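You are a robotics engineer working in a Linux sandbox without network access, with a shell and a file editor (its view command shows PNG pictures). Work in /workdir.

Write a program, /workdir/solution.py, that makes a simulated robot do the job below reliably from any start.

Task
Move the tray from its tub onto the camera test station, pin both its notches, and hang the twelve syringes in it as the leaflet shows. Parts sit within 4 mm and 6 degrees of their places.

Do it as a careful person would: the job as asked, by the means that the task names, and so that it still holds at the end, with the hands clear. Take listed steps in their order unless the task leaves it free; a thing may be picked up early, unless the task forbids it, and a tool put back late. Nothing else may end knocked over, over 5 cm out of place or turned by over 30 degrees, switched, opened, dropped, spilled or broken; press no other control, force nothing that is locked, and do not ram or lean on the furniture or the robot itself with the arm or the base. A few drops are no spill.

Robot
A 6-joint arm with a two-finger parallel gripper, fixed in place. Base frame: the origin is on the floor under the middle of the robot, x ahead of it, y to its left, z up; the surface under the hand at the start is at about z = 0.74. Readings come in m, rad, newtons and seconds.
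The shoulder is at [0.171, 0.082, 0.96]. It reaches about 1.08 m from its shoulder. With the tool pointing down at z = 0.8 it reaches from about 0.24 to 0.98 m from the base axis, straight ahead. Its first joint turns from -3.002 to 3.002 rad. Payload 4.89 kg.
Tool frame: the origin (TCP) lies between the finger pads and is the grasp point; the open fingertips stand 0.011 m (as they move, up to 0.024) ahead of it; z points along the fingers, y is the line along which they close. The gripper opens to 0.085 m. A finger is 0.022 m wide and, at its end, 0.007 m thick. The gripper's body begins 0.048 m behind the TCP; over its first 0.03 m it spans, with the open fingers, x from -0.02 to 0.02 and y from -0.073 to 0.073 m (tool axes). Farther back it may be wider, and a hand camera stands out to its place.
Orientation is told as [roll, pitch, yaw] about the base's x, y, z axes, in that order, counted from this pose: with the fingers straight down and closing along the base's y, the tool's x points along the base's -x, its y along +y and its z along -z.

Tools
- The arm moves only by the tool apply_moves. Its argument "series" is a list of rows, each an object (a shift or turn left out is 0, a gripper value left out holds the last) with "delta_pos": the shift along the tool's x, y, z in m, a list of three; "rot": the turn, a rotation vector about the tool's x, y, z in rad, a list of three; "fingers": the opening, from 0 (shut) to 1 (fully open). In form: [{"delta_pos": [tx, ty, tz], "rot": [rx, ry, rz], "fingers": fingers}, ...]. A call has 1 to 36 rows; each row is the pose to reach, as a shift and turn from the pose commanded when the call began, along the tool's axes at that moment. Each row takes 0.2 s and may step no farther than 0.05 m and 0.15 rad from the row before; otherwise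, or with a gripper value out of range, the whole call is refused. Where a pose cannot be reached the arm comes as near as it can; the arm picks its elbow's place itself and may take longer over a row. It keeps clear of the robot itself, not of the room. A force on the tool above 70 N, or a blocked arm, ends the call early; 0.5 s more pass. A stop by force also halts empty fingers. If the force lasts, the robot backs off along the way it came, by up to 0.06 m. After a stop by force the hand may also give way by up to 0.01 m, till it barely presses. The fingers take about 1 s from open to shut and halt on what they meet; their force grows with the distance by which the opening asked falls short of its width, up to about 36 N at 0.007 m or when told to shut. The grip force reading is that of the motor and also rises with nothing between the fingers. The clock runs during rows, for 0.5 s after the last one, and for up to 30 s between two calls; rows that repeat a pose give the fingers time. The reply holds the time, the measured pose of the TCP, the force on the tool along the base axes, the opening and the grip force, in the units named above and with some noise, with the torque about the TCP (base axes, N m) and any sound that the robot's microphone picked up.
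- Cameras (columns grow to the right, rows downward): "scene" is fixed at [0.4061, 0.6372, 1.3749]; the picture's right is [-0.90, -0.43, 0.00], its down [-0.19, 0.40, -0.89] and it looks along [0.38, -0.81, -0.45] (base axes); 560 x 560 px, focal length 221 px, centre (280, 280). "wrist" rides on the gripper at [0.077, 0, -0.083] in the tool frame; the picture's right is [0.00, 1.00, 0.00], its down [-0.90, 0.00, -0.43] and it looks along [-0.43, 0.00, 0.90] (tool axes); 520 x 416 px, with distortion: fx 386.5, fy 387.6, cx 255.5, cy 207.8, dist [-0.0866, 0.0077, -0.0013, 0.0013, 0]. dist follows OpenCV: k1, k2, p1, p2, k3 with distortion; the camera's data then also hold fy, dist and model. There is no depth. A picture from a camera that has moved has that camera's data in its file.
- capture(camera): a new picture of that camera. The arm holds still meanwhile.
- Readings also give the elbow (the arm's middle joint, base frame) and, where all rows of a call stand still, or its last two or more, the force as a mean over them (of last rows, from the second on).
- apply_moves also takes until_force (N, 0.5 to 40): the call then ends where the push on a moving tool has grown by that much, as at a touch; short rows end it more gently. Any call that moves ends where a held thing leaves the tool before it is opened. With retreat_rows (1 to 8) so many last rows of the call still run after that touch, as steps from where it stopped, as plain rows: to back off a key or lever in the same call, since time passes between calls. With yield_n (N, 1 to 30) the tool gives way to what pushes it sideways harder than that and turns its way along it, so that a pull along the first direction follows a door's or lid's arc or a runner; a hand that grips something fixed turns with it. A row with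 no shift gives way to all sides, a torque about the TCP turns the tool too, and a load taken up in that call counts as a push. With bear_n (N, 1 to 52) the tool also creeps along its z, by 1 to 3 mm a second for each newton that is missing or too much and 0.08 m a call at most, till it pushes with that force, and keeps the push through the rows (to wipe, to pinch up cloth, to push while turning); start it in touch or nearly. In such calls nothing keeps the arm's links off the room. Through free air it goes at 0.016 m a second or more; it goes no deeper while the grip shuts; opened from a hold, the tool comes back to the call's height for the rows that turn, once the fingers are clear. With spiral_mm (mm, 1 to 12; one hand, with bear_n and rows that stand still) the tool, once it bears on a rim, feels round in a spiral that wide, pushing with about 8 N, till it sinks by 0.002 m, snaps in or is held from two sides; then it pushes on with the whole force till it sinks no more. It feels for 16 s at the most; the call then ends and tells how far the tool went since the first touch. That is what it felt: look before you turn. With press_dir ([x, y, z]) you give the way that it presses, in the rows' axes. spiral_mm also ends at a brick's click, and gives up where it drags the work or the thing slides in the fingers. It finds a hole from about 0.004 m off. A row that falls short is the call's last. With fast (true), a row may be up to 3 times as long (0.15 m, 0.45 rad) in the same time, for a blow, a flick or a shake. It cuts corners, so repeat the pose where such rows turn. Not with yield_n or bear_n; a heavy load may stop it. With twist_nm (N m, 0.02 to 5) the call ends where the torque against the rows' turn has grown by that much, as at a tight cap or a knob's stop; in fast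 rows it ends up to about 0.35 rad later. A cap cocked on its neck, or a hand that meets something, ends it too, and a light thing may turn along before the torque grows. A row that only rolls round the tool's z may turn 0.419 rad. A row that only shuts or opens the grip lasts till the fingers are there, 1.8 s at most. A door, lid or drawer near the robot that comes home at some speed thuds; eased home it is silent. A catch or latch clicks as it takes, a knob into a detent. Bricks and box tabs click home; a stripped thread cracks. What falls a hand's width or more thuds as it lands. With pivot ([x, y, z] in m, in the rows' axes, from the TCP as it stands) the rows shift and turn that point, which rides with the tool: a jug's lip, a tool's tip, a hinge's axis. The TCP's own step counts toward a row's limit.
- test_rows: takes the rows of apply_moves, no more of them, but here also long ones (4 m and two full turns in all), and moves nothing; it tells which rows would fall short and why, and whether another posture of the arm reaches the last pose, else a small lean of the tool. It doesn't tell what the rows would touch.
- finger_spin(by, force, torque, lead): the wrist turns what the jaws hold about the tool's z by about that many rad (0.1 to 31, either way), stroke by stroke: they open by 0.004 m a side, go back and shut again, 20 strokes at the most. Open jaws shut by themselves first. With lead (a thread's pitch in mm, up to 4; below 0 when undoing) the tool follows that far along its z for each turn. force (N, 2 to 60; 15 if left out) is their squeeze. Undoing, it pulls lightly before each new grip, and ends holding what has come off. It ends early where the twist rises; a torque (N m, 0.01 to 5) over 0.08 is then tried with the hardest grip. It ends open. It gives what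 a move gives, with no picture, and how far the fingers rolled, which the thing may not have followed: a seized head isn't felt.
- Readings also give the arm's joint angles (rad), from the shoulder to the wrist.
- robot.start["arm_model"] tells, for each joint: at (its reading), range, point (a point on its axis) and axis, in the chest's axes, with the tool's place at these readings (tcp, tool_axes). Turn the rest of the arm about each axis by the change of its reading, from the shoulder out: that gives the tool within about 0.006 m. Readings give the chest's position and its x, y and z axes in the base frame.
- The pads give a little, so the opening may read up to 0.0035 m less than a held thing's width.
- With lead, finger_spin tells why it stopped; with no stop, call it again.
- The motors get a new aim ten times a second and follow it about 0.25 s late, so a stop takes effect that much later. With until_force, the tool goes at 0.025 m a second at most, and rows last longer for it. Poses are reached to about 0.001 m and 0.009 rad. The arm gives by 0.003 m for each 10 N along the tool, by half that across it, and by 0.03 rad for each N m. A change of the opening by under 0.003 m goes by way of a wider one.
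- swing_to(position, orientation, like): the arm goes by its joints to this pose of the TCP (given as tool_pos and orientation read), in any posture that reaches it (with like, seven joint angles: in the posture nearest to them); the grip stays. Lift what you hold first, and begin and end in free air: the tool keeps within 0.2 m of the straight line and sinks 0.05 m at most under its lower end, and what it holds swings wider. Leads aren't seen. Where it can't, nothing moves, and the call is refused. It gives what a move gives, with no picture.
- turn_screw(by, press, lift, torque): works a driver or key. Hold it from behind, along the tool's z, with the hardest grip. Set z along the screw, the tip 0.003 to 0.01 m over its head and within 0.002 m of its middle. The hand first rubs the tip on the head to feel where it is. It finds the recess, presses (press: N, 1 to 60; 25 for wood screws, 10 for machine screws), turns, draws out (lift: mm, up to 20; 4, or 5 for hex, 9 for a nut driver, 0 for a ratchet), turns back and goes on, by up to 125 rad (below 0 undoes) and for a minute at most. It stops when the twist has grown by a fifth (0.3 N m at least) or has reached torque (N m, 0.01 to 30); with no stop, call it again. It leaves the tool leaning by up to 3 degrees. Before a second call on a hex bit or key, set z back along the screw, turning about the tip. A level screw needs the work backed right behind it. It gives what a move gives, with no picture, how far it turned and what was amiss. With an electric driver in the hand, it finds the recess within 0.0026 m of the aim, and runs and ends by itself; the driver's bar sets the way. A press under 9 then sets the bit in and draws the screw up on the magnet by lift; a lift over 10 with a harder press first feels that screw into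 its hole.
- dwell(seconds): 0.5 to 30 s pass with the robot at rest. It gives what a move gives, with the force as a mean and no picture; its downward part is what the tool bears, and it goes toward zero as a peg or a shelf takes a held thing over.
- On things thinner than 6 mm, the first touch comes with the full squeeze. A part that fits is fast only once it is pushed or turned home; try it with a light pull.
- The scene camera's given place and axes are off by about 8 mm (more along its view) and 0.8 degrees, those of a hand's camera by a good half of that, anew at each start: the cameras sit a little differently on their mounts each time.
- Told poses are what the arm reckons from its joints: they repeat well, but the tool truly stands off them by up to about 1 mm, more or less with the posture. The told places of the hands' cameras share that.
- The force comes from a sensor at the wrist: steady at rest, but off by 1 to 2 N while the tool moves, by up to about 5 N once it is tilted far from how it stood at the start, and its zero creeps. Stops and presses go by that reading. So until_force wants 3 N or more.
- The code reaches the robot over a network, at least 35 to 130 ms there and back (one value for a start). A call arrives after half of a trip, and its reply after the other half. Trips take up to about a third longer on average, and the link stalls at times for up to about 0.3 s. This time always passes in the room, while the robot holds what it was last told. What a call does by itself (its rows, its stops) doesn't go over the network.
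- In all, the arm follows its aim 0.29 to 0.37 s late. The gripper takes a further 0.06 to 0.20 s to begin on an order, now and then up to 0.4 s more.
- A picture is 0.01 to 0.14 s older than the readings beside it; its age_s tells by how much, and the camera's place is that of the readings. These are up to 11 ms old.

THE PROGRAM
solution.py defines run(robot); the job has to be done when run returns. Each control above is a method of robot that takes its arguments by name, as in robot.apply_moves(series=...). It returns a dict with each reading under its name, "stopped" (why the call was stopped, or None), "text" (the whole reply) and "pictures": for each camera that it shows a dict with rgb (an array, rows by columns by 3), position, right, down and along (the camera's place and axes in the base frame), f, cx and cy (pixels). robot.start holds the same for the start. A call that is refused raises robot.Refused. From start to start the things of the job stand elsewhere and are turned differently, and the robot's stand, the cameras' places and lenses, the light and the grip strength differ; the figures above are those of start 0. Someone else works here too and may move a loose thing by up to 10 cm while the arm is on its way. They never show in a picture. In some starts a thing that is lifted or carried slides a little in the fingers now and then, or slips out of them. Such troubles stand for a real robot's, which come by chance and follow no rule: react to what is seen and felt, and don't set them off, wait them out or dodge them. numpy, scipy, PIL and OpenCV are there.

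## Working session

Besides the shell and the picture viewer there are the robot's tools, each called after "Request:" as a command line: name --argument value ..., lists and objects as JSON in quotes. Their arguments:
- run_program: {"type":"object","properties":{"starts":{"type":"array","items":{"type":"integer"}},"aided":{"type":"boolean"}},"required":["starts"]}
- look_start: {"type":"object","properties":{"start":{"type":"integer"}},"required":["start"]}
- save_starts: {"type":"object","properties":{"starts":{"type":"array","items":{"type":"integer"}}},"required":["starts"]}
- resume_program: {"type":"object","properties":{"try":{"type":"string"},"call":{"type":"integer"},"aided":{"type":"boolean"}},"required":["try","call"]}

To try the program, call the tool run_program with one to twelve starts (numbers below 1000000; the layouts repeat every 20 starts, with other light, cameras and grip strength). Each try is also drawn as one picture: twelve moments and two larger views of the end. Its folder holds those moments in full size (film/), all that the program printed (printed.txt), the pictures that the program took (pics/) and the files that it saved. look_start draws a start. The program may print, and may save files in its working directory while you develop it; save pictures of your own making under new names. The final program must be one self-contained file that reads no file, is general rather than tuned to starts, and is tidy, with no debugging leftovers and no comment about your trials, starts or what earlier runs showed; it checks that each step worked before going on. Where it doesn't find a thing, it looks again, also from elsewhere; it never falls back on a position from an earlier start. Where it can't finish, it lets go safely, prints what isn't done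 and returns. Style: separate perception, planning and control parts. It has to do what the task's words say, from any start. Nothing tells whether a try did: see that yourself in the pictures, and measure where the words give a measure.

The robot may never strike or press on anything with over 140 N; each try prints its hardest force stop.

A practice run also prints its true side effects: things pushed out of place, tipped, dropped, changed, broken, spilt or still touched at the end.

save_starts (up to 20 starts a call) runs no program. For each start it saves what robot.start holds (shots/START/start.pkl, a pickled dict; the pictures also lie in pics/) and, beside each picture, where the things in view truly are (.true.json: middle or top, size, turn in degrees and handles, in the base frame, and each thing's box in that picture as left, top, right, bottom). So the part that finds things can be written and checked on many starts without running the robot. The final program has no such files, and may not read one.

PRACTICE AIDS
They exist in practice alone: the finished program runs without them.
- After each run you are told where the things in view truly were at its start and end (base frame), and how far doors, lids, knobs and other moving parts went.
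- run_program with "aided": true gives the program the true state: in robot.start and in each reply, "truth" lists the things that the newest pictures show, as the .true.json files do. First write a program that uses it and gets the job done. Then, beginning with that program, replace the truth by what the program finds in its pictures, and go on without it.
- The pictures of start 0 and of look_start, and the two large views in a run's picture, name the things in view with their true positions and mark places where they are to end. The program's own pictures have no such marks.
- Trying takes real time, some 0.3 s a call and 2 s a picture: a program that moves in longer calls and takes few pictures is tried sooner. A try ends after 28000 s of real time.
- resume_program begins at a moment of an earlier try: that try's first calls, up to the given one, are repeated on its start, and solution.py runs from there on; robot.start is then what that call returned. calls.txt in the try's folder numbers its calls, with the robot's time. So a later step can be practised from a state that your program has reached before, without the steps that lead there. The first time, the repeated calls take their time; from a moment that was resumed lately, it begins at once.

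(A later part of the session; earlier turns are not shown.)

View /workdir/tmp/m.png

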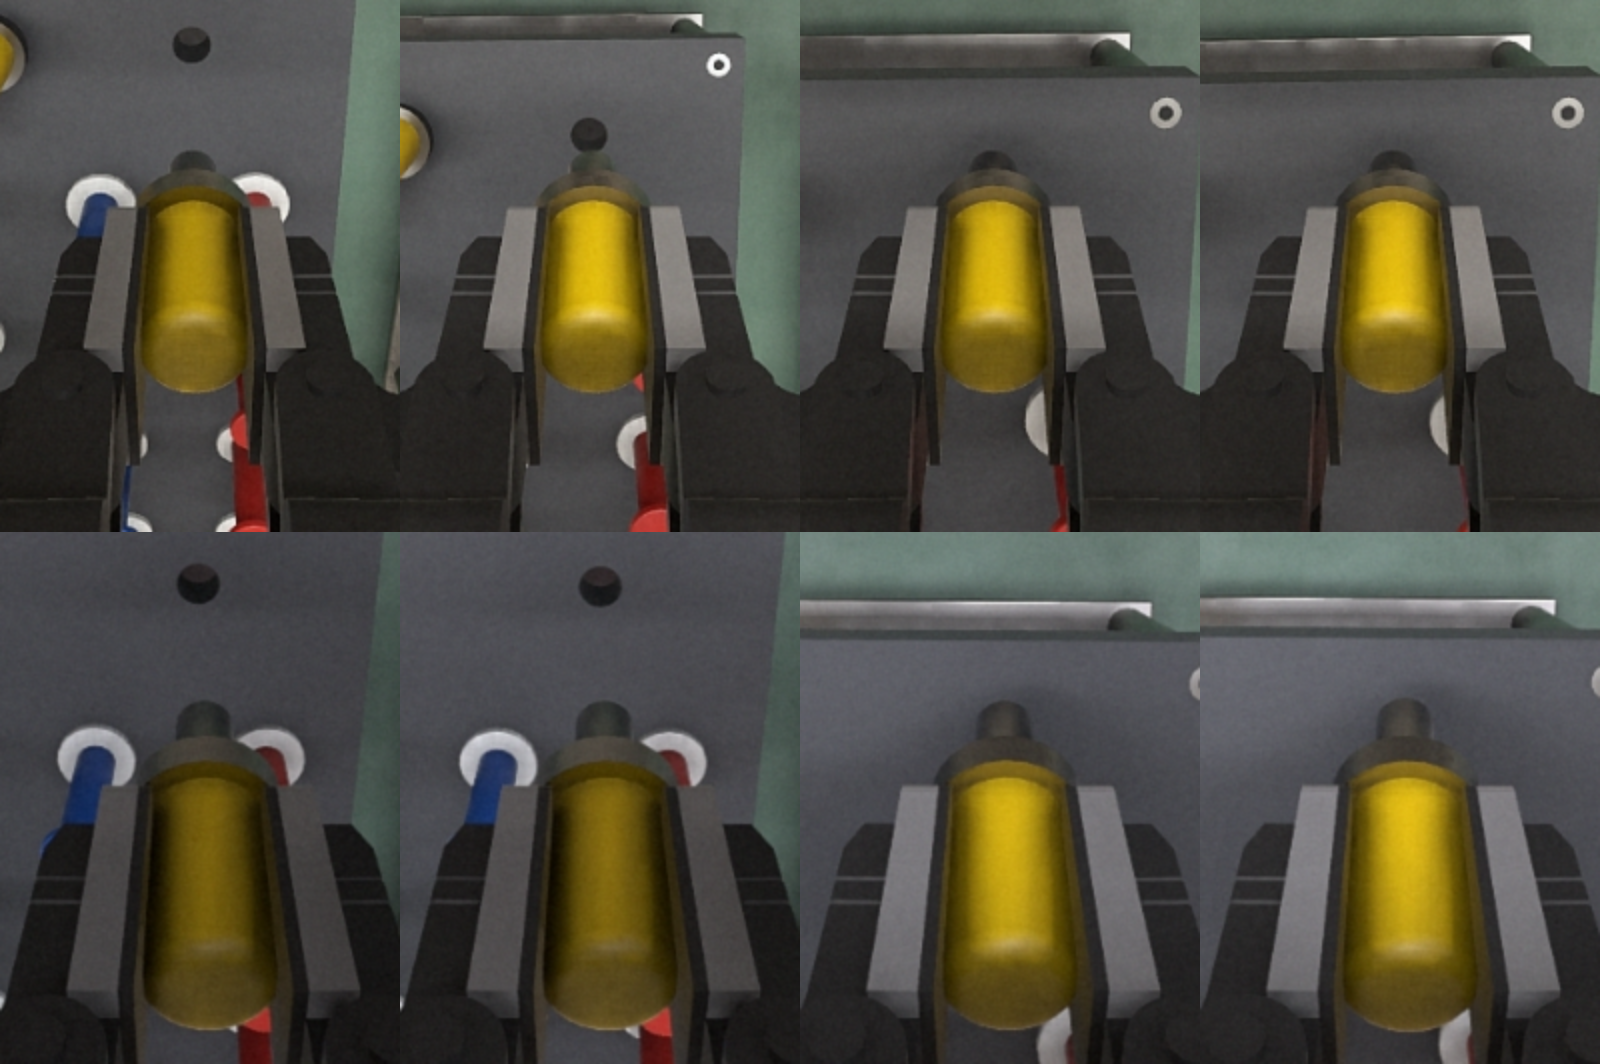

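```bash
cd /workdir; ls; ls dev; wc -l dev/p*.py; cat dev/p0_geometry.py
```

```text
__pycache__
dev
pics
runs
shots
solution.py
start0
tmp
base.py
bi.sh
build.sh
col.py
final.py
fit1.py
fit2.py
fit3.py
fit4.py
geo.py
heldset.py
inject.py
kin.py
mont.py
p0_geometry.py
p1_perception.py
p2_planning.py
p3_control.py
p4_job.py
p4_v1.py
summ.py
t1.py
t2.py
tail.py
tfall.py
theld.py
tplan.py
v1_solution.py
v2
v2_solution.py
v3
v3_clean.py
x_data.py
  109 dev/p0_geometry.py
  552 dev/p1_perception.py
  189 dev/p2_planning.py
   77 dev/p3_control.py
  437 dev/p4_job.py
  328 dev/p4_v1.py
 1692 total
"""Load the camera test station: the tray, its two locating pins, then the twelve syringes.

The file has five parts: geometry, perception, planning, control, and the job that uses them.
Lengths are in metres, angles in radians, and a pose is a 4x4 matrix.
"""
import itertools
from collections import Counter
from contextlib import suppress
from typing import Callable, NamedTuple

import cv2
import numpy as np
from numpy.linalg import inv, norm
from scipy.ndimage import gaussian_filter1d, maximum_filter
from scipy.spatial.transform import Rotation

# ======================================================================================
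# Geometry
# ======================================================================================
# The frames of rack, station and tray have x to the right and y away, seen from the front.
# The frame of a pin or syringe lies on its axis, under the collar or flange that it rests on.

DEG = np.pi / 180
UP = np.array([0.0, 0.0, 1.0])

BENCH_HEIGHT = 0.74                                       # roughly; the rack tells it exactly
RACK_TOP, STATION_TOP, TUB_LEDGE = 0.0915, 0.084, 0.065   # over the bench
RACK_SYRINGES = np.array([(x, y, 0) for x in (-0.05, 0, 0.05) for y in (-0.055, 0, 0.055, 0.11)])
RACK_PINS = np.array([(-0.03, -0.11, 0), (0.03, -0.11, 0)])
PIN_HOLES = np.array([(-0.121, 0, 0), (0.121, 0, 0)])
TRAY_FLOOR, NEST_TOP, FIN_TOP = 0.005, 0.0195, 0.042      # over the tray's underside
FIN_WIDTH, FLANGE_RADIUS = 0.008, 0.0115
NESTS = np.array([(0.034 * (column - 2.5), y, NEST_TOP)
                  for y in (0.068, 0.026, -0.026, -0.068) for column in range(6)])
CAP_TOP, CAP_RADIUS, SYRINGE_TIP = 0.0455, 0.0087, -0.0785
KNOB_TOP, KNOB_RADIUS, PIN_TIP = 0.0385, 0.0083, -0.0195

FULL_OPENING, NARROW_OPENING = 0.085, 0.024
CAMERA_PLACE = np.array([0.077, 0.0, -0.083])             # in the tool frame
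CAMERA_SLANT = 25.3 * DEG
COLOURS = ("red", "green", "blue", "yellow")


class Setback(Exception):
    """A step did not work; the message says how that showed."""


def frame(position=(0, 0, 0), turn=(0, 0, 0)):
    pose = np.eye(4)
    pose[:3, :3] = Rotation.from_rotvec(turn).as_matrix()
    pose[:3, 3] = position
    return pose


def level(position, yaw):
    return frame(position, (0, 0, yaw))


def apply(pose, points):
    return np.asarray(points) @ pose[:3, :3].T + pose[:3, 3]


def shifted(pose, shift):
    return frame(shift) @ pose


def raised(pose, height):
    return shifted(pose, height * UP)


def at_height(pose, z):
    return raised(pose, z - pose[2, 3])


def turn_of(pose):
    return Rotation.from_matrix(pose[:3, :3]).as_rotvec()


def yaw_of(pose):
    return np.arctan2(pose[1, 0], pose[0, 0])


def tilt_of(pose):
    return np.arccos(np.clip(pose[2, 2], -1, 1))


def distance(a, b):
    return norm(a[:3, 3] - b[:3, 3])


def unit(vectors):
    return vectors / np.maximum(norm(vectors, axis=-1, keepdims=True), 1e-12)


def nearest_half_turn(pose, yaw):
    """A pose, or the same turned half round, whichever lies nearer to a yaw."""
    return pose if np.cos(yaw_of(pose) - yaw) >= 0 else pose @ level((0, 0, 0), np.pi)


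def tool_pose(position, heading, lean=0.0):
    """Fingers down and leaning towards `heading`; the camera is on the side away from it."""
    return level(position, heading) @ frame(turn=(0, np.pi - lean, 0))


def fingertip_reach(opening):
    """How far the fingertips stand ahead of the TCP."""
    return 0.023 - 0.012 * (opening / FULL_OPENING) ** 2
```

```bash
cd /workdir; cat dev/p1_perception.py | head -520
```

```text
# ======================================================================================
# Perception
# ======================================================================================
# An outline is an array with a row for each edge point of a thing, in the thing's frame:
# place, direction along the edge, outward direction, and how the inside differs from the outside.

LIGHTER, DARKER, MORE_VIVID, DIFFERENT = range(4)


def arc(centre, radius, contrast, middle=0.0, span=2 * np.pi, count=24):
    angle = middle + span * ((np.arange(count) + 0.5) / count - 0.5)
    outward = np.stack([np.cos(angle), np.sin(angle), 0 * angle], 1)
    return np.c_[centre + radius * outward, np.cross(UP, outward), outward, np.full(count, contrast)]


def line(start, end, outward, contrast, count=16):
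    rest = np.r_[unit(np.subtract(end, start)), outward, contrast]
    return np.c_[np.linspace(start, end, count), np.tile(rest, (count, 1))]


def flanks(low, high, radius, facing, contrast, count=8):
    """The two sides of an upright cylinder, seen from the bearing `facing`."""
    side = np.array([-np.sin(facing), np.cos(facing), 0])
    return np.vstack([line(s * radius * side + low * UP, s * radius * side + high * UP, s * side,
                           contrast, count) for s in (1, -1)])


def end_rim(z, radius, end, eye, contrast, count=8):
    """The half of a cylinder's upper (`end` 1) or lower (-1) edge that belongs to its outline."""
    is_far_half = end * (eye[2] - z) > 0
    edge = arc(z * UP, radius, contrast, np.arctan2(eye[1], eye[0]) + np.pi * is_far_half, 160 * DEG, count)
    edge[:, 8] = end
    return edge


def tray_outline(_eye=None):
    return np.vstack([arc(nest, radius, contrast, count=16) for nest in NESTS
                      for radius, contrast in ((0.0076, DARKER), (0.0096, LIGHTER))])


def station_outline(_eye=None):
    edges = [arc(hole, 0.0055, DARKER) for hole in PIN_HOLES]
    for s in (1, -1):
        edges += [arc((x, s * 0.1032, 0), 0.002, DARKER, count=8) for x in (-0.1284, 0.1284)]
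        edges += [line((-0.055, s * 0.114, 0), (0.055, s * 0.114, 0), (0, s, 0), LIGHTER),
                  line((-0.1, s * 0.0922, 0), (0.1, s * 0.0922, 0), (0, s, 0), DARKER, 24),
                  line((s * 0.106, -0.085, 0), (s * 0.106, 0.085, 0), (s, 0, 0), DIFFERENT),
                  line((s * 0.14, -0.11, 0), (s * 0.14, 0.11, 0), (s, 0, 0), DIFFERENT)]
        edges += [line((x, s * 0.0922, 0), (x * 1.25, s * 0.0922, 0), (0, s, 0), DARKER, 6)
                  for x in (-0.11, 0.11)]
    return np.vstack(edges)


def standing_syringe_outline(eye):
    facing = np.arctan2(eye[1], eye[0])
    return np.vstack([arc(CAP_TOP * UP, CAP_RADIUS, MORE_VIVID, facing + np.pi, np.pi, 14),
                      arc((CAP_TOP - 0.002) * UP, CAP_RADIUS, MORE_VIVID, facing, np.pi, 14),
                      arc(0.0022 * UP, 0.0115, LIGHTER)])


def standing_pin_outline(eye):
    facing = np.arctan2(eye[1], eye[0])
    return np.vstack([arc((KNOB_TOP - 0.0009) * UP, 0.0074, MORE_VIVID, facing + np.pi, 140 * DEG, 20),
                      arc(0.0083 * UP, KNOB_RADIUS, MORE_VIVID, facing, 130 * DEG, 20),
                      arc(0.0086 * UP, 0.0116, DIFFERENT, facing, 110 * DEG, 14),
                      flanks(0.014, 0.034, KNOB_RADIUS, facing, DIFFERENT)])


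def held_pin_outline(eye):
    facing = np.arctan2(eye[1], eye[0])
    return np.vstack([arc(0.0363 * UP, 0.0075, MORE_VIVID, facing + np.pi, 140 * DEG, 20),
                      arc(0.0067 * UP, KNOB_RADIUS, MORE_VIVID, facing, 130 * DEG, 14),
                      arc(0.0070 * UP, 0.0114, MORE_VIVID, facing, 80 * DEG, 14),
                      arc(0.0010 * UP, 0.0115, DIFFERENT, facing, 110 * DEG, 14),
                      arc(PIN_TIP * UP, 0.0047, DIFFERENT, facing, 150 * DEG, 14),
                      flanks(0.014, 0.034, KNOB_RADIUS, facing, DIFFERENT, 6)])


def held_syringe_outline(eye):
    facing = np.arctan2(eye[1], eye[0])
    return np.vstack([arc(0.0448 * UP, CAP_RADIUS, MORE_VIVID, facing + np.pi, 170 * DEG, 16),
                      arc(0.0456 * UP, 0.0086, DIFFERENT, facing, 100 * DEG, 8),
                      arc(0.0428 * UP, 0.0089, DIFFERENT, facing, 170 * DEG, 16),
                      arc(0.0015 * UP, 0.0052, MORE_VIVID, facing, 170 * DEG, 16),
                      arc(-0.0002 * UP, 0.0115, DIFFERENT, facing, 110 * DEG, 14),
                      arc(-0.0775 * UP, 0.0037, MORE_VIVID, facing, 150 * DEG, 14)])


def loose_pin_outline(eye):
    facing = np.arctan2(eye[1], eye[0])
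    return np.vstack([end_rim(0.0368, 0.0075, 1, eye, MORE_VIVID, 12),
                      flanks(0.011, 0.034, KNOB_RADIUS, facing, MORE_VIVID, 10),
                      flanks(0.002, 0.006, 0.0115, facing, DIFFERENT, 3),
                      end_rim(0.001, 0.0115, -1, eye, DIFFERENT),
                      flanks(-0.017, -0.005, 0.0049, facing, DIFFERENT, 5),
                      end_rim(PIN_TIP, 0.0047, -1, eye, DIFFERENT, 6)])


def loose_syringe_outline(eye):
    facing = np.arctan2(eye[1], eye[0])
    return np.vstack([end_rim(0.0452, CAP_RADIUS, 1, eye, MORE_VIVID, 12),
                      flanks(0.007, 0.038, 0.0052, facing, MORE_VIVID, 10),
                      end_rim(0.002, 0.0115, 1, eye, DIFFERENT),
                      end_rim(0.0, 0.0115, -1, eye, DIFFERENT),
                      flanks(-0.052, -0.008, 0.0072, facing, DIFFERENT),
                      flanks(-0.075, -0.068, 0.0037, facing, MORE_VIVID, 4),
                      end_rim(-0.0775, 0.0037, -1, eye, MORE_VIVID, 6)])


def rack_outline(eye):
    parts = [standing_syringe_outline(eye - slot) for slot in RACK_SYRINGES]
    for part, slot in zip(parts, RACK_SYRINGES):
        part[:, :3] += slot
    return np.vstack(parts)


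class Kind(NamedTuple):
    """What pins or syringes are like. The heights are in the part's frame."""
    name: str
    top: float
    tip: float
    width: float                # between the pads
    grip_height: float          # of the TCP in an upright grip
    crosswise_heights: tuple    # where it can be gripped from the side
    coloured_heights: tuple
    standing_outline: Callable
    held_outline: Callable
    loose_outline: Callable


PIN = Kind("pin", KNOB_TOP, PIN_TIP, 2 * KNOB_RADIUS, 0.033, (0.023, 0.03), (0.005, 0.012, 0.019, 0.026, 0.033),
           standing_pin_outline, held_pin_outline, loose_pin_outline)
SYRINGE = Kind("syringe", CAP_TOP, SYRINGE_TIP, 0.015, 0.0268, (-0.014, 0.015, 0.023, 0.032, -0.03, -0.045),
               (-0.074, -0.069, 0.006, 0.015, 0.024, 0.033, 0.042),
               standing_syringe_outline, held_syringe_outline, loose_syringe_outline)


class Body:
    """A pose to be estimated. `slack` is how far it may be off: along and about its own x, y, z."""

    def __init__(self, pose, outline=None, slack=(0.01, 0.01, 0.01, 0, 0, 0.1)):
        self.pose, self.outline = pose, outline
        self.slack = np.maximum(slack, 1e-6)
        self.moved = np.zeros(6)

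    def nudge(self, step):
        self.pose = self.pose @ frame(step[:3], step[3:])
        self.moved += step


def camera_mount():
    """The error of the hand camera's told place, before it is calibrated."""
    return Body(np.eye(4), slack=(0.006, 0.006, 0.015, 0.01, 0.01, 0.01))


class View:
    """A picture of the hand camera, with its geometry and its colours sorted."""

    def __init__(self, picture, mount, tool, opening):
        self.mount, self.tool = mount, tool
        axes = np.transpose([picture["right"], picture["down"], picture["along"]])
        self.told = frame(picture["position"], Rotation.from_matrix(axes).as_rotvec())
        self.focal = np.array([picture["f"], picture.get("fy", picture["f"])])
        self.centre = np.array([picture["cx"], picture["cy"]])
        self.distortion = np.array(picture.get("dist", np.zeros(5)), float)
        self.rgb = cv2.GaussianBlur(np.asarray(picture["rgb"], np.float32), (0, 0), 0.7)
        self.layers = np.dstack([self.rgb, np.ptp(self.rgb, axis=2)])
        red, green, blue = np.moveaxis(self.rgb, 2, 0)
        tints = np.dstack([red - np.maximum(green, blue), green - np.maximum(red, blue),
                           blue - np.maximum(red, green), np.minimum(red, green) - blue])
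        self.colour = np.where(tints.max(2) > 0.22 * (self.rgb.max(2) + 15), tints.argmax(2), -1)
        self.vivid = cv2.dilate((self.colour >= 0).astype(np.uint8), np.ones((5, 5)))
        self.clear = self._clear_of_fingers(opening)

    @property
    def pose(self):
        return self.told @ self.mount.pose

    def _clear_of_fingers(self, opening):
        clear = np.zeros(self.colour.shape, np.uint8)
        clear[4:-4, 4:-4] = 1
        tip = fingertip_reach(opening)
        for side in (1, -1):
            for section in (((tip, 0.009), (-0.014, 0.017)), ((-0.002, 0.017), (-0.03, 0.04))):
                corners = [(x, side * max(opening / 2 + y, -x), z) for z, width in section
                           for x in (-0.012, 0.012) for y in (0.0012, width)]
                hull = cv2.convexHull(self.project(apply(self.tool, corners)).astype(np.int32))
                cv2.fillConvexPoly(clear, hull, 0)
        return clear

    def project(self, points):
        local = apply(inv(self.pose), points)
        x, y = np.moveaxis(np.clip(local[..., :2] / np.maximum(local[..., 2:], 1e-3), -1.5, 1.5), -1, 0)
        k1, k2, p1, p2, k3 = self.distortion
        r2 = x * x + y * y
        gain = 1 + r2 * (k1 + r2 * (k2 + r2 * k3))
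        bent = np.stack([x * gain + 2 * p1 * x * y + p2 * (r2 + 2 * x * x),
                         y * gain + 2 * p2 * x * y + p1 * (r2 + 2 * y * y)], -1)
        return bent * self.focal + self.centre

    def rays(self, pixels):
        bent = ((np.reshape(pixels, (-1, 2)) - self.centre) / self.focal).reshape(-1, 1, 2)
        flat = cv2.undistortPoints(bent, np.eye(3), self.distortion).reshape(-1, 2)
        return unit(np.c_[flat, np.ones(len(flat))] @ self.pose[:3, :3].T)

    def on_plane(self, pixels, z):
        rays, eye = self.rays(pixels), self.pose[:3, 3]
        return eye + rays * ((z - eye[2]) / np.minimum(rays[:, 2:], -0.05))

    def scale_at(self, point):
        """Pixels per metre."""
        return self.focal[0] / max(apply(inv(self.pose), point)[2], 0.02)

    def edge_pixels(self, pose, outline):
        """Where the outline's points should show, and their outward normals in the picture."""
        places = outline[..., :3]
        pixels = self.project(apply(pose, places))
        along = self.project(apply(pose, places + 1e-4 * outline[..., 3:6])) - pixels
        outward = self.project(apply(pose, places + 1e-4 * outline[..., 6:9])) - pixels
        normals = unit(along[..., ::-1] * (1, -1))
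        return pixels, normals * np.sign((normals * outward).sum(-1, keepdims=True))


def sample(image, pixels, smooth=True):
    flat = np.asarray(pixels, np.float32).reshape(-1, 2)
    padded = np.resize(flat, (-(-len(flat) // 256), 256, 2))
    values = cv2.remap(image, padded, None, cv2.INTER_LINEAR if smooth else cv2.INTER_NEAREST)
    return values.reshape(-1, *image.shape[2:])[:len(flat)].reshape(np.shape(pixels)[:-1] + image.shape[2:])


def match_edges(view, body, reach):
    """Looks `reach` pixels to either side of the body's outline for its edges.

    Returns the matched points, their pixels and normals, and the number of points in sight.
    """
    outline = body.outline(apply(inv(body.pose), view.pose[:3, 3]))
    pixels, normals = view.edge_pixels(body.pose, outline)
    contrast = outline[:, 9].astype(int)
    hidden = (sample(view.vivid, pixels, False) > 0) & np.isin(contrast, (LIGHTER, DARKER))
    seen = (sample(view.clear, pixels, False) > 0) & ~hidden
    steps = np.arange(-reach - 1, reach + 1.01, 0.25)
    profiles = sample(view.layers, pixels[:, None] + steps[:, None] * normals[:, None])
    slope = 4 * gaussian_filter1d(profiles, 1.5, axis=1, order=1, mode="nearest")
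    grey = slope[..., :3].mean(2)
    rows = np.arange(len(pixels))
    response = np.stack([-grey, grey, -slope[..., 3], norm(slope[..., :3], axis=2) / 1.7])[contrast, rows]
    best = np.argmax(response[:, 4:-4] * (1 - 0.3 * (steps[4:-4] / reach) ** 2), 1) + 4
    for _ in range(3):
        best = np.clip(best + np.sign(response[rows, best + 1] - response[rows, best - 1]).astype(int)
                       * (np.maximum(response[rows, best + 1], response[rows, best - 1]) > response[rows, best]),
                       3, len(steps) - 4)
    before, peak, after = (response[rows, best + k] for k in (-1, 0, 1))
    offset = steps[best] + 0.125 * (before - after) / np.minimum(before - 2 * peak + after, -1e-6)
    found = seen & (peak >= before) & (peak >= after) & (peak > 2.5)
    return outline[found, :3], (pixels + offset[:, None] * normals)[found], normals[found], seen.sum()


def adjust(matches, bodies):
    """Moves the bodies (the camera's mount may be one) so that the matched points fit best."""
    columns = {id(body): slice(6 * k, 6 * k + 6) for k, body in enumerate(bodies)}
    stiffness = np.concatenate([body.slack for body in bodies]) ** -2
    for _ in range(5):
        system = np.diag(stiffness)
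        pull = stiffness * np.concatenate([body.moved for body in bodies])
        for view, body, points, pixels, normals in matches:
            if not len(points):
                continue
            relative = inv(view.pose) @ body.pose
            local = apply(relative, points)
            miss = ((view.project(apply(body.pose, points)) - pixels) * normals).sum(1)
            across = normals * view.focal / local[:, 2:]
            slope = np.c_[across, -(across * local[:, :2]).sum(1) / local[:, 2]]
            jacobian = np.zeros((len(points), len(stiffness)))
            own = slope @ relative[:3, :3]
            jacobian[:, columns[id(body)]] = np.c_[own, np.cross(points, own)]
            if id(view.mount) in columns:
                jacobian[:, columns[id(view.mount)]] = -np.c_[slope, np.cross(local, slope)]
            spread = max(0.5, 2 * np.median(np.abs(miss)))
            weight = 0.5 / (spread ** 2 + miss ** 2)
            system += jacobian.T @ (weight[:, None] * jacobian)
            pull += jacobian.T @ (weight * miss)
        step = -np.linalg.solve(system, pull)
        for body in bodies:
            body.nudge(step[columns[id(body)]])


def fit(sightings, reaches=(3, 2, 1.5), calibrate=False):
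    """Fits each body to the edges in its views; `sightings` holds pairs of view and body."""
    bodies = list({id(body): body for _, body in sightings}.values())
    if calibrate:
        bodies.append(sightings[0][0].mount)
    for reach in reaches:
        adjust([(view, body, *match_edges(view, body, reach)[:3]) for view, body in sightings], bodies)


def support(view, body):
    """The share of the body's outline in sight that has an edge right on it."""
    points, pixels, normals, in_sight = match_edges(view, body, 2)
    if in_sight < 20 or not len(points):
        return 0.0
    miss = ((view.project(apply(body.pose, points)) - pixels) * normals).sum(1)
    tolerance = max(1.0, 0.0004 * view.scale_at(body.pose[:3, 3]))
    return (np.abs(miss) < tolerance).sum() / in_sight


def refine(view, outline, pose, slack, reaches=(5, 3, 2)):
    """The pose near a given one at which an outline fits a view best, and its support there."""
    body = Body(pose, outline, slack)
    fit([(view, body)], reaches)
    return body.pose, support(view, body)


def edge_directions(image, blur):
    """Two layers that hold twice the bearing of the edge at each pixel, faint edges counting less."""
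    gx, gy = (cv2.Sobel(image, cv2.CV_32F, k, 1 - k, scale=1 / 8) for k in (1, 0))
    strength = (gx * gx + gy * gy).mean(2, keepdims=True) + 16
    field = np.dstack([(gx * gx - gy * gy).mean(2), (2 * gx * gy).mean(2)]) / strength
    return cv2.GaussianBlur(field, (0, 0), blur)


def doubled(normals):
    x, y = normals[..., 0], normals[..., 1]
    return np.stack([x * x - y * y, 2 * x * y], -1)


def search_level(view, outline, z, cell=0.0015, extent=0.33):
    """The level pose at height z, with any yaw, at which an outline matches a view best."""
    top = outline[0, 2]
    middle = view.on_plane(view.centre, z + top)[0]
    axis = np.arange(-extent, extent, cell)
    ground = middle + np.stack([*np.meshgrid(axis, axis), np.zeros((len(axis),) * 2)], -1)
    pixels = view.project(ground)
    field = edge_directions(sample(view.rgb, pixels), 0.9)
    field *= cv2.erode(sample(view.clear, pixels, False), np.ones((5, 5)))[..., None]
    half = int(norm(outline[:, :2], axis=1).max() / cell) + 2
    size = (cv2.getOptimalDFTSize(len(axis) + half),) * 2
    spectrum = np.fft.fft2(field[..., 0] + 1j * field[..., 1], size)
    best_score, best_pose = -1.0, None
    for yaw in np.arange(0, np.pi, 2 * DEG):
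        turned = level((0, 0, 0), yaw)
        column, row = np.round(apply(turned, outline[:, :3])[:, :2] / cell).astype(int).T
        kernel = np.zeros(size, np.complex64)
        np.add.at(kernel, (row, column), doubled(apply(turned, outline[:, 6:9])) @ (1, 1j))
        scores = np.fft.ifft2(spectrum * np.fft.fft2(kernel).conj()).real[:len(axis), :len(axis)]
        peak = np.unravel_index(scores.argmax(), scores.shape)
        if scores[peak] / len(outline) > best_score:
            best_score, best_pose = scores[peak] / len(outline), level(ground[peak] - top * UP, yaw)
    return best_pose, best_score


def search_poses(view, outline, poses, count):
    """The few of many poses at which an outline matches a view best."""
    field = edge_directions(view.rgb, 2.0) * view.clear[..., None]
    poses = np.reshape(poses, (-1, 4, 4))
    placed = np.concatenate([np.einsum("kij,nj->kni", poses[:, :3, :3], outline[:, c:c + 3])
                             for c in (0, 3, 6)], -1)
    placed[..., :3] += poses[:, None, :3, 3]
    pixels, normals = view.edge_pixels(np.eye(4), placed)
    return poses[np.argsort((sample(field, pixels) * doubled(normals)).sum((1, 2)))[-count:]]


def find_heads(view, z):
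    """The coloured heads of upright pins and syringes: their pixels and colour numbers."""
    pixels, colours = [], []
    for colour in range(len(COLOURS)):
        mask = (view.colour == colour).astype(np.uint8)
        depth = cv2.GaussianBlur(cv2.distanceTransform(mask, cv2.DIST_L2, 5), (0, 0), 1.0)
        count, labels = cv2.connectedComponents(mask)
        for label in np.flatnonzero(np.bincount(labels.ravel(), minlength=count)[1:] > 40) + 1:
            blob = np.where(labels == label, depth, 0)
            rows, columns = np.nonzero(blob > blob.max() - 0.8)
            pixel = np.array([columns.mean(), rows.mean()])
            radius = (blob.max() + 1) / view.scale_at(view.on_plane(pixel, z)[0])
            if 0.0055 < radius < 0.0115:
                pixels.append(pixel)
                colours.append(colour)
    return np.reshape(pixels, (-1, 2)), np.array(colours, int)


def find_rack(view, bench):
    """The rack's rough pose, with the slots and pixels of the syringe caps that gave it, or None."""
    top = bench + RACK_TOP
    pixels, colours = find_heads(view, top + CAP_TOP)
    if len(pixels) < 9:
        return None
    is_pin = colours == COLOURS.index("yellow")
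    spots = np.where(is_pin, view.on_plane(pixels, top + 0.025)[:, :2] @ (1, 1j),
                     view.on_plane(pixels, top + CAP_TOP)[:, :2] @ (1, 1j))
    slots = np.vstack([RACK_SYRINGES, RACK_PINS])[:, :2] @ (1, 1j)
    wrong_kind = (np.arange(len(slots)) >= len(RACK_SYRINGES))[:, None] != is_pin
    best = None
    for a, b in itertools.permutations(np.flatnonzero(~is_pin), 2):
        for first, second in itertools.combinations(slots[:len(RACK_SYRINGES)], 2):
            turn = (spots[b] - spots[a]) / (second - first)
            if abs(second - first) < 0.1 or not 0.87 < abs(turn) < 1.15:
                continue
            gaps = np.abs((spots[a] + (slots - first) * turn)[:, None] - spots) + wrong_kind
            score = np.maximum(1 - (gaps.min(1) / 0.012) ** 2, 0).sum()
            if best is None or score > best[0]:
                best = score, spots[a] - first * turn, np.angle(turn), gaps
    if best is None:
        return None
    _, origin, yaw, gaps = best
    matched = gaps.min(1) < 0.01
    caps = np.flatnonzero(matched[:len(RACK_SYRINGES)])
    if len(caps) < 8 or not matched[len(RACK_SYRINGES):].any():
        return None
    return level((origin.real, origin.imag, top), yaw), caps, pixels[gaps.argmin(1)[caps]]


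def cap_matches(view, rack, slots, pixels):
    """Cap centres in the form that `adjust` takes."""
    points = np.repeat(RACK_SYRINGES[slots] + (CAP_TOP - 0.001) * UP, 2, 0)
    return view, rack, points, np.repeat(pixels, 2, 0), np.tile(np.eye(2), (len(slots), 1))


def colour_at(view, point, radius=0.004):
    """The colour that covers a small level disc round a point, or None."""
    pixels = view.project(np.vstack([arc(point, r, 0, count=12)[:, :3] for r in (radius, radius / 2)]))
    if not sample(view.clear, pixels, False).all():
        return None
    colour, count = Counter(sample(view.colour.astype(np.int16), pixels, False)).most_common(1)[0]
    return COLOURS[colour] if colour >= 0 and count > 0.7 * len(pixels) else None


def standing_part(view, kind, seat):
    """The pose and colour of the part that stands in a seat; the colour is None if none shows."""
    pose, share = refine(view, kind.standing_outline, seat, (0.003, 0.003, 0.0005, 0.01, 0.01, 0))
    return pose, colour_at(view, apply(pose, (kind.top - 0.001) * UP)) if share > 0.5 else None


def slides_in_fingers(tool, pose, sideways):
    """Poses that a held thing may have slid down to; with `sideways`, also shifted and swung between the pads."""
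    pad = tool @ frame((0, 0, 0.005))
    moves = itertools.product(np.arange(-0.006, 0.0061, 0.0015), range(-20, 21, 2)) if sideways else [(0, 0)]
    turned = [pad @ frame((x, 0, 0), (0, swing * DEG, 0)) @ inv(pad) @ pose for x, swing in moves]
    return [frame(-drop * UP) for drop in np.arange(-0.004, 0.034, 0.001)] @ np.array(turned)[:, None]


def held_pose(view, outline, expected):
    """The pose of the thing in the fingers, which may have slid, or None if it doesn't show."""
    shape = outline(apply(inv(expected), view.pose[:3, 3]))
    best, to_beat = None, 0.45
    for sideways, count, slack in ((False, 2, (0.0004, 0.001, 0.001, 0.004, 0.003, 0.003)),
                                   (True, 20, (0.002, 0.001, 0.002, 0.02, 0.03, 0.02))):
        slides = slides_in_fingers(view.tool, expected, sideways)
        guesses = search_poses(view, shape[::1 + len(shape) // 200], slides, count)
        pose, share = max((refine(view, outline, guess, slack) for guess in guesses), key=lambda fitted: fitted[1])
        if share > to_beat:
            best, to_beat = pose, share + 0.1
        if share > 0.8:
            break
    if best is not None: trace('held', (inv(expected) @ best)[:3, 3] * 1000, turn_of(inv(expected) @ best) / DEG, to_beat - 0.1, best[:3, 3], sideways and best is pose)
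    return best


def find_tray(view, heights):
    """The tray's pose if the view shows it at about one of these heights, or None."""
    guess, score = max((search_level(view, tray_outline(), z) for z in heights), key=lambda found: found[1])
    pose, share = refine(view, tray_outline, guess, (0.01, 0.01, 0.01, 0.05, 0.05, 0.1), (3, 2, 1.5))
    trace('tray', score, pose[:3, 3], yaw_of(pose) / DEG, tilt_of(pose) / DEG, share)
    return pose if score > 0.2 and share > 0.45 else None


def stray_colour(view, colour, seats):
    """A mask of the pixels of a colour that belong to no part standing in a seat."""
    mask = (view.colour == COLOURS.index(colour)).astype(np.uint8)
    for seat in seats:
        if seat.colour == colour:
            foot, head = apply(seat.pose(0), [(0, 0, 0), seat.kind.top * UP])
            cv2.line(mask, *view.project([foot, head]).astype(int).tolist(), 0, int(0.026 * view.scale_at(head)))
    return mask


def stray_spots(view, mask, z):
    """Where, taken to be at height z, a mask has patches as large as a part's head; the largest first."""
    depth = cv2.distanceTransform(mask, cv2.DIST_L2, 5)
    _, labels, stats, centres = cv2.connectedComponentsWithStats(mask)
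    for label in np.argsort(-stats[1:, cv2.CC_STAT_AREA])[:5] + 1:
        spot = view.on_plane(centres[label], z)[0]
        scale = view.scale_at(spot)
        if 0.003 < depth[labels == label].max() / scale < 0.015 and stats[label, cv2.CC_STAT_AREA] > 1.2e-4 * scale ** 2:
            yield spot


def fallen_pose(views, masks, kind, spot):
    """The pose of a part near a spot whose colour shows in the masks, or None."""
    depths = [np.clip(cv2.distanceTransform(mask, cv2.DIST_L2, 5)
                      - cv2.distanceTransform(1 - mask, cv2.DIST_L2, 5), -6, 6) for mask in masks]

    def votes(points):
        return sum(sample(depth + 6, view.project(points)) for view, depth in zip(views, depths))

    grid = spot + np.mgrid[-0.06:0.06:0.003, -0.06:0.06:0.003, -0.085:0.06:0.003].reshape(3, -1).T
    middles = grid[np.argsort(votes(grid))[-100:]]
    turns = np.array([level((0, 0, 0), yaw * DEG) @ frame(turn=(0, tilt * DEG, 0))
                      for yaw in range(0, 360, 5) for tilt in range(10, 125, 5)])
    probes = turns[:, None, None, :3, 2] * (np.array(kind.coloured_heights)[:, None] - kind.top / 2)
    scores = votes(middles[:, None] + probes).sum(2)
    fits = []
    for k, flip in itertools.product(np.argsort(scores.max(1))[-8:], (0, np.pi)):
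        pose = shifted(turns[k], middles[scores[k].argmax()]) @ frame(turn=(flip, 0, 0)) @ frame(-kind.top / 2 * UP)
        body = Body(pose, kind.loose_outline, (0.004, 0.004, 0.008, 0.15, 0.15, 0))
        fit([(view, body) for view in views], (6, 4, 3, 2))
        fits.append((np.mean(sorted(support(view, body) for view in views)[-3:]), body.pose))
    share, pose = max(fits, key=lambda fitted: fitted[0])
    trace('fallen', share, apply(pose, (kind.top + kind.tip) / 2 * UP), pose[:3, 2], np.round(sorted([f[0] for f in fits])[::-2], 2))
    return pose if share > 0.55 else None


def match_nest_grid(dots, left, right):
    """The pixels of the 24 nests in a drawing with its pins at `left` and `right`, or None."""
    grid = NESTS[:, :2] / norm(PIN_HOLES[1] - PIN_HOLES[0])
    across, span = right - left, norm(right - left)
    guesses = np.array([(left + right) / 2 + grid @ [across, shear * across + squash * across[::-1] * (1, -1)]
                        for shear in np.arange(-0.6, 0.61, 0.075) for squash in np.arange(0.55, 1.3, 0.06)])
    gaps = norm(guesses[:, :, None] - dots, axis=3)
    places = guesses[np.minimum(gaps.min(2), 0.06 * span).sum(1).argmin()]
    for tolerance in (0.06 * span, 0.04 * span, 1.2 + 0.008 * span):
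        gaps = norm(places[:, None] - dots, axis=2)
```

```bash
cd /workdir; sed -n 520,560p dev/p1_perception.py; cat dev/p2_planning.py dev/p3_control.py
```

```text
        gaps = norm(places[:, None] - dots, axis=2)
        close = gaps.min(1) < tolerance
        mapping = cv2.findHomography(grid[close], dots[gaps.argmin(1)[close]])[0] if close.sum() > 15 else None
        if mapping is None:
            return None
        places = cv2.perspectiveTransform(grid[None], mapping)[0]
    return places if close.all() else None


def read_leaflet(view, rightward):
    """Reads the leaflet's plan view: {nest number: colour}, or None if it isn't wholly legible.

    The plan is a grid of 24 dots between the two yellow pins. `rightward` is the direction,
    in the base frame, in which the text roughly runs.
    """
    darkest = np.log(view.rgb.min(2) + 25)
    blobs = cv2.GaussianBlur(darkest, (0, 0), 4.0) - cv2.GaussianBlur(darkest, (0, 0), 1.8)
    dots = np.argwhere((blobs == maximum_filter(blobs, 7)) & (blobs > 0.1) & (view.clear > 0))[:, ::-1] * 1.0
    yellow = (view.colour == COLOURS.index("yellow")).astype(np.uint8)
    _, _, stats, centres = cv2.connectedComponentsWithStats(yellow)
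    pins = centres[(stats[:, cv2.CC_STAT_AREA] > 8) & (stats[:, cv2.CC_STAT_AREA] < 400)]
    for left, right in itertools.permutations(pins if len(dots) >= len(NESTS) else [], 2):
        runs_right = unit(np.diff(view.rays([left, right]), axis=0))[0] @ rightward > 0.5
        places = match_nest_grid(dots, left, right) if runs_right and 45 < norm(right - left) < 260 else None
        if places is None:
            continue
        paper = np.median(sample(view.rgb, (places[::2] + places[1::2]) / 2), 0)
        inks = sample(cv2.GaussianBlur(view.rgb, (0, 0), 0.8), places) / paper
        strength = (inks.max(1) - np.median(inks, 1)) / (inks.max(1) + 0.1)
        filled = np.flatnonzero(strength > 0.2).tolist()
        if len(filled) == len(RACK_SYRINGES) == (strength > 0.1).sum():
            return {nest: COLOURS[inks[nest].argmax()] for nest in filled}
    return None
# ======================================================================================
# Planning
# ======================================================================================

def steps_between(start, goal, pace, turn_pace=0.09):
    """Poses along a straight line that ease in and out, at most `pace` apart."""
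    turn = turn_of(inv(start) @ goal)
    count = int(1.5 * max(distance(start, goal) / pace, norm(turn) / turn_pace)) + 1
    shares = np.arange(1, count + 1) / count
    return [shifted(start @ frame(turn=s * turn), s * (goal[:3, 3] - start[:3, 3]))
            for s in shares ** 2 * (3 - 2 * shares)]


def viewing_pose(target, stand_off, heading, slant):
    """The tool pose from which the camera looks at a target, `slant` off the vertical."""
    pose = tool_pose((0, 0, 0), heading, slant - CAMERA_SLANT)
    gaze = apply(level((0, 0, 0), heading), (np.sin(slant), 0, -np.cos(slant)))
    return shifted(pose, target - stand_off * gaze - apply(pose, CAMERA_PLACE))


def route_over(start, goal, height):
    """Up to a safe height, across, and down."""
    corners = [at_height(pose, height) for pose in (start, goal) if pose[2, 3] < height - 0.003]
    return corners + [goal]


class Reach:
    """Tells from the arm's model whether the tool can follow a route."""

    LEAST_ELBOW_BEND = 0.35

    def __init__(self, start, tool):
        model = start["arm_model"]
        self.used = [k for k, axis in enumerate(model["axis"]) if norm(axis) > 0.5]
        chest = np.transpose(start["chest axes"])
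        self.rest, self.tool = np.array(model["at"])[self.used], tool
        self.points = np.array(model["point"])[self.used] @ chest.T + start["chest position"]
        self.axes = unit(np.array(model["axis"])[self.used] @ chest.T)
        self.low, self.high = (np.array(model["range"])[self.used] + (0.05, -0.05)).T
        self.low[2] = self.LEAST_ELBOW_BEND

    def _forward(self, joints):
        chain, points, axes = np.eye(4), [], []
        turns = Rotation.from_rotvec(self.axes * (joints - self.rest)[:, None]).as_matrix()
        for point, axis, turn in zip(self.points, self.axes, turns):
            points.append(apply(chain, point))
            axes.append(chain[:3, :3] @ axis)
            chain = chain @ np.block([[turn, (point - turn @ point)[:, None]], [np.zeros(3), 1]])
        pose = chain @ self.tool
        return pose, np.c_[np.cross(axes, pose[:3, 3] - points), 0.3 * np.array(axes)].T

    def _solve(self, joints, goal):
        for _ in range(15):
            pose, jacobian = self._forward(joints)
            miss = np.r_[goal[:3, 3] - pose[:3, 3], 0.3 * turn_of(goal @ inv(pose))]
            if norm(miss) < 3e-4:
                return joints
            step = jacobian.T @ np.linalg.solve(jacobian @ jacobian.T + 1e-5 * np.eye(6), miss)
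            joints = np.clip(joints + step * min(1, 0.5 / np.abs(step).max()), self.low, self.high)
        return None

    def allows(self, joint_readings, route):
        joints = np.array(joint_readings)[self.used]
        pose = self._forward(joints)[0]
        for goal in route:
            for step in steps_between(pose, goal, 0.25, 0.8):
                joints = self._solve(joints, step)
                if joints is None:
                    return False
            pose = goal
        return True


def fin_grips():
    """Tool poses in the tray's frame that grip its fin, the most upright and central first.

    A leaning hand reaches farther; it leans so that its camera is on the upper side.
    """
    leans = [0, -10, -15, -20, -25, -30, -35, -40, 10, 20]
    choices = [(0.0, lean) for lean in leans]
    choices += [(offset, lean) for offset in (0.0, 0.01, 0.02) for lean in (-45, -50, -55)]
    for offset, lean in choices:
        for heading in (np.pi, 0):
            pose = tool_pose((0, 0, 0), heading, lean * DEG)
            lowest_corner = apply(pose, [(x, 0, fingertip_reach(0)) for x in (-0.011, 0.011)])[:, 2].min()
            pad = apply(pose, (0, 0, 0.012))
            yield shifted(pose, (-pad[0] - offset * np.sign(pose[0, 2]), 0, NEST_TOP - lowest_corner))


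def part_grips(kind):
    """Tool poses in the frame of a pin or syringe that grip its head, the most upright first."""
    return [tool_pose((0, 0, kind.grip_height), 0, lean * DEG) for lean in (0, 10, 15, 20, 25)]


def slanted_grips(kind):
    """Grips on the head with a corner of the pads, by which a fallen part can be stood in the rack."""
    reach = fingertip_reach(kind.width)
    for lean, bite in itertools.product((0, 15, 30, 40, 50), (0.011, 0.008, 0.006)):
        pose = tool_pose((0, 0, 0), 0, lean * DEG)
        leading, lowest = apply(pose, [(-0.011, 0, reach), (0.011, 0, reach)])
        yield shifted(pose, (bite - leading[0], 0, kind.grip_height - reach - lowest[2]))


def crosswise_grips(kind):
    """Grips from the side, by which a fallen part can only be laid elsewhere."""
    reach = fingertip_reach(kind.width)
    for bite, lean, height, roll in itertools.product((0.008, 0.005, 0.003), (90, 70, 110),
                                                      kind.crosswise_heights, (0, np.pi)):
        depth = bite - 0.011 * abs(np.cos(lean * DEG))
        yield tool_pose((depth, 0, height), 0, lean * DEG) @ level((0, 0, -reach), roll)


def box_points(x, y, z, spacing):
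    axes = [np.linspace(low, high, int((high - low) / spacing) + 2) for low, high in (x, y, z)]
    return np.stack(np.meshgrid(*axes), -1).reshape(-1, 3)


FINGER = np.vstack([box_points((-0.011, 0.011), (0, 0.008), (0.003, fingertip_reach(NARROW_OPENING)), 0.004),
                    box_points((-0.012, 0.012), (0, 0.016), (-0.014, 0.003), 0.006)]) + (0, NARROW_OPENING / 2, 0)
HAND = np.vstack([FINGER, FINGER * (1, -1, 1),
                  box_points((-0.02, 0.02), (-0.052, 0.052), (-0.048, -0.02), 0.012),      # links
                  box_points((-0.02, 0.02), (-0.066, 0.066), (-0.078, -0.048), 0.012),     # body
                  box_points((-0.045, 0.045), (-0.045, 0.045), (-0.23, -0.078), 0.018),
                  box_points((0.04, 0.105), (-0.025, 0.025), (-0.12, -0.065), 0.014),      # camera
                  box_points((-0.16, 0.16), (-0.16, 0.16), (-0.35, -0.23), 0.05)])         # wrist


def hand_fits(tool, obstacles):
    """Whether the hand keeps off upright blocks, each given by the pose and half sizes of its top."""
    for top, half in obstacles:
        points, corner = apply(inv(top) @ tool, HAND), min(*half, 0.01)
        beside = norm(np.maximum(np.abs(points[:, :2]) - half + corner, 0), axis=1) - corner
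        if np.maximum(beside, points[:, 2]).min() < 0.0015:
            return False
    return True


def backed_off(tool):
    return tool @ frame((0, 0, -0.025))


def open_grips(part, grips, obstacles):
    """The grips that are free from above, each with the part's pose spun about its axis to suit."""
    spun = [part @ level((0, 0, 0), spin * DEG) for spin in range(0, 360, 10)]
    for grip in grips:
        for pose in sorted(spun, key=lambda pose: -tilt_of(pose @ grip))[:9]:
            tool = pose @ grip
            if tilt_of(tool) > 129 * DEG and hand_fits(tool, obstacles) and hand_fits(backed_off(tool), obstacles):
                yield pose, grip


class Seat:
    """A hole in the rack, station or tray: the colour of the part in it, and the one that belongs there."""

    def __init__(self, kind, holder, place, name="the rack", wanted=None):
        self.kind, self.holder, self.place, self.name, self.wanted = kind, holder, place, name, wanted
        self.colour = None

    @property
    def is_lacking(self):
        return self.wanted not in (None, self.colour)

    def pose(self, heading):
        return level(apply(self.holder.pose, self.place), heading)

    def lying_pose(self):
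        """The pose of a part that lies with its flange in this hole, the head towards the holder's side."""
        outward = level(self.place + FLANGE_RADIUS * UP, 0 if self.place[0] > 0 else np.pi)
        return self.holder.pose @ outward @ frame(turn=(0, np.pi / 2, 0))


def missing_parts(seats):
    """The kinds and colours of the parts that are wanted but stand in no seat."""
    wanted = Counter((seat.kind, seat.wanted) for seat in seats if seat.wanted)
    return list(wanted - Counter((seat.kind, seat.colour) for seat in seats))


def next_transfer(seats):
    """The source and target of the next part that can be moved, pins before syringes, or None."""
    lacking = [seat for seat in seats if seat.is_lacking]
    for target in (seat for seat in lacking if seat.kind is lacking[0].kind):
        if target.colour:
            return target, next(seat for seat in seats if seat.kind is target.kind and not seat.colour)
        for source in seats:
            if source.colour == target.wanted != source.wanted:
                return source, target
    return None


# ======================================================================================
# Control
# ======================================================================================

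class Arm:
    """Moves the tool to poses in the base frame and keeps the latest readings."""

    ROWS_PER_CALL = 32

    def __init__(self, robot):
        self.robot = robot
        self.mount = camera_mount()
        self.is_shut = False
        self._note(robot.start)
        self.reach = Reach(robot.start, self.pose)

    def _note(self, reply):
        turn = Rotation.from_euler("xyz", reply["orientation"]).as_rotvec()
        self.pose = frame(reply["tool_pos"], turn) @ tool_pose((0, 0, 0), 0)
        self.opening, self.joints = reply["width"], reply["joint angles"]

    def _send(self, rows, **options):
        try:
            reply = self.robot.apply_moves(series=rows, **options)
        except self.robot.Refused as refusal:
            raise Setback(f"a move was refused: {refusal}") from refusal
        self._note(reply)
        self.is_shut = rows[0]["fingers"] == 0 if "fingers" in rows[0] else self.is_shut
        return reply["stopped"]

    def can_follow(self, route):
        return self.reach.allows(self.joints, route)

    def move(self, *route, pace=0.045, opening=None, touch=None):
        """Follows a route. With `touch` (N) it ends at a contact, and tells whether there was one."""
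        poses = [self.pose]
        for goal in route:
            poses += steps_between(poses[-1], goal, pace) + [goal]
        options = {"until_force": touch} if touch else {}
        for first in range(0, len(poses) - 1, self.ROWS_PER_CALL):
            steps = [inv(poses[first]) @ pose for pose in poses[first + 1:first + 1 + self.ROWS_PER_CALL]]
            rows = [{"delta_pos": step[:3, 3].tolist(), "rot": turn_of(step).tolist()} for step in steps]
            if opening is not None:
                rows[0]["fingers"] = opening / FULL_OPENING
            stopped = self._send(rows, **options)
            if stopped and touch and "as much as was asked" in stopped:
                return True
            if stopped:
                raise Setback(stopped)
        if distance(self.pose, poses[-1]) > 0.006:
            raise Setback("the arm fell short of its goal")
        return False

    def feel(self, goal):
        """Goes gently towards a goal, and tells whether it touched something on the way."""
        return self.move(goal, pace=0.007, touch=5)

    def set_fingers(self, opening):
        self._send([{"fingers": opening / FULL_OPENING}])

    def grasp(self, width):
        self.set_fingers(0)
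        if abs(self.opening - width) > 0.004:
            raise Setback("the fingers didn't shut on the right thing")

    def release(self):
        self.set_fingers(min(self.opening + 0.013, FULL_OPENING))

    @property
    def is_holding(self):
        return self.is_shut and self.opening > 0.004

    def look(self):
        picture = self.robot.capture(camera="wrist")["pictures"]["wrist"]
        return View(picture, self.mount, self.pose, self.opening)
```

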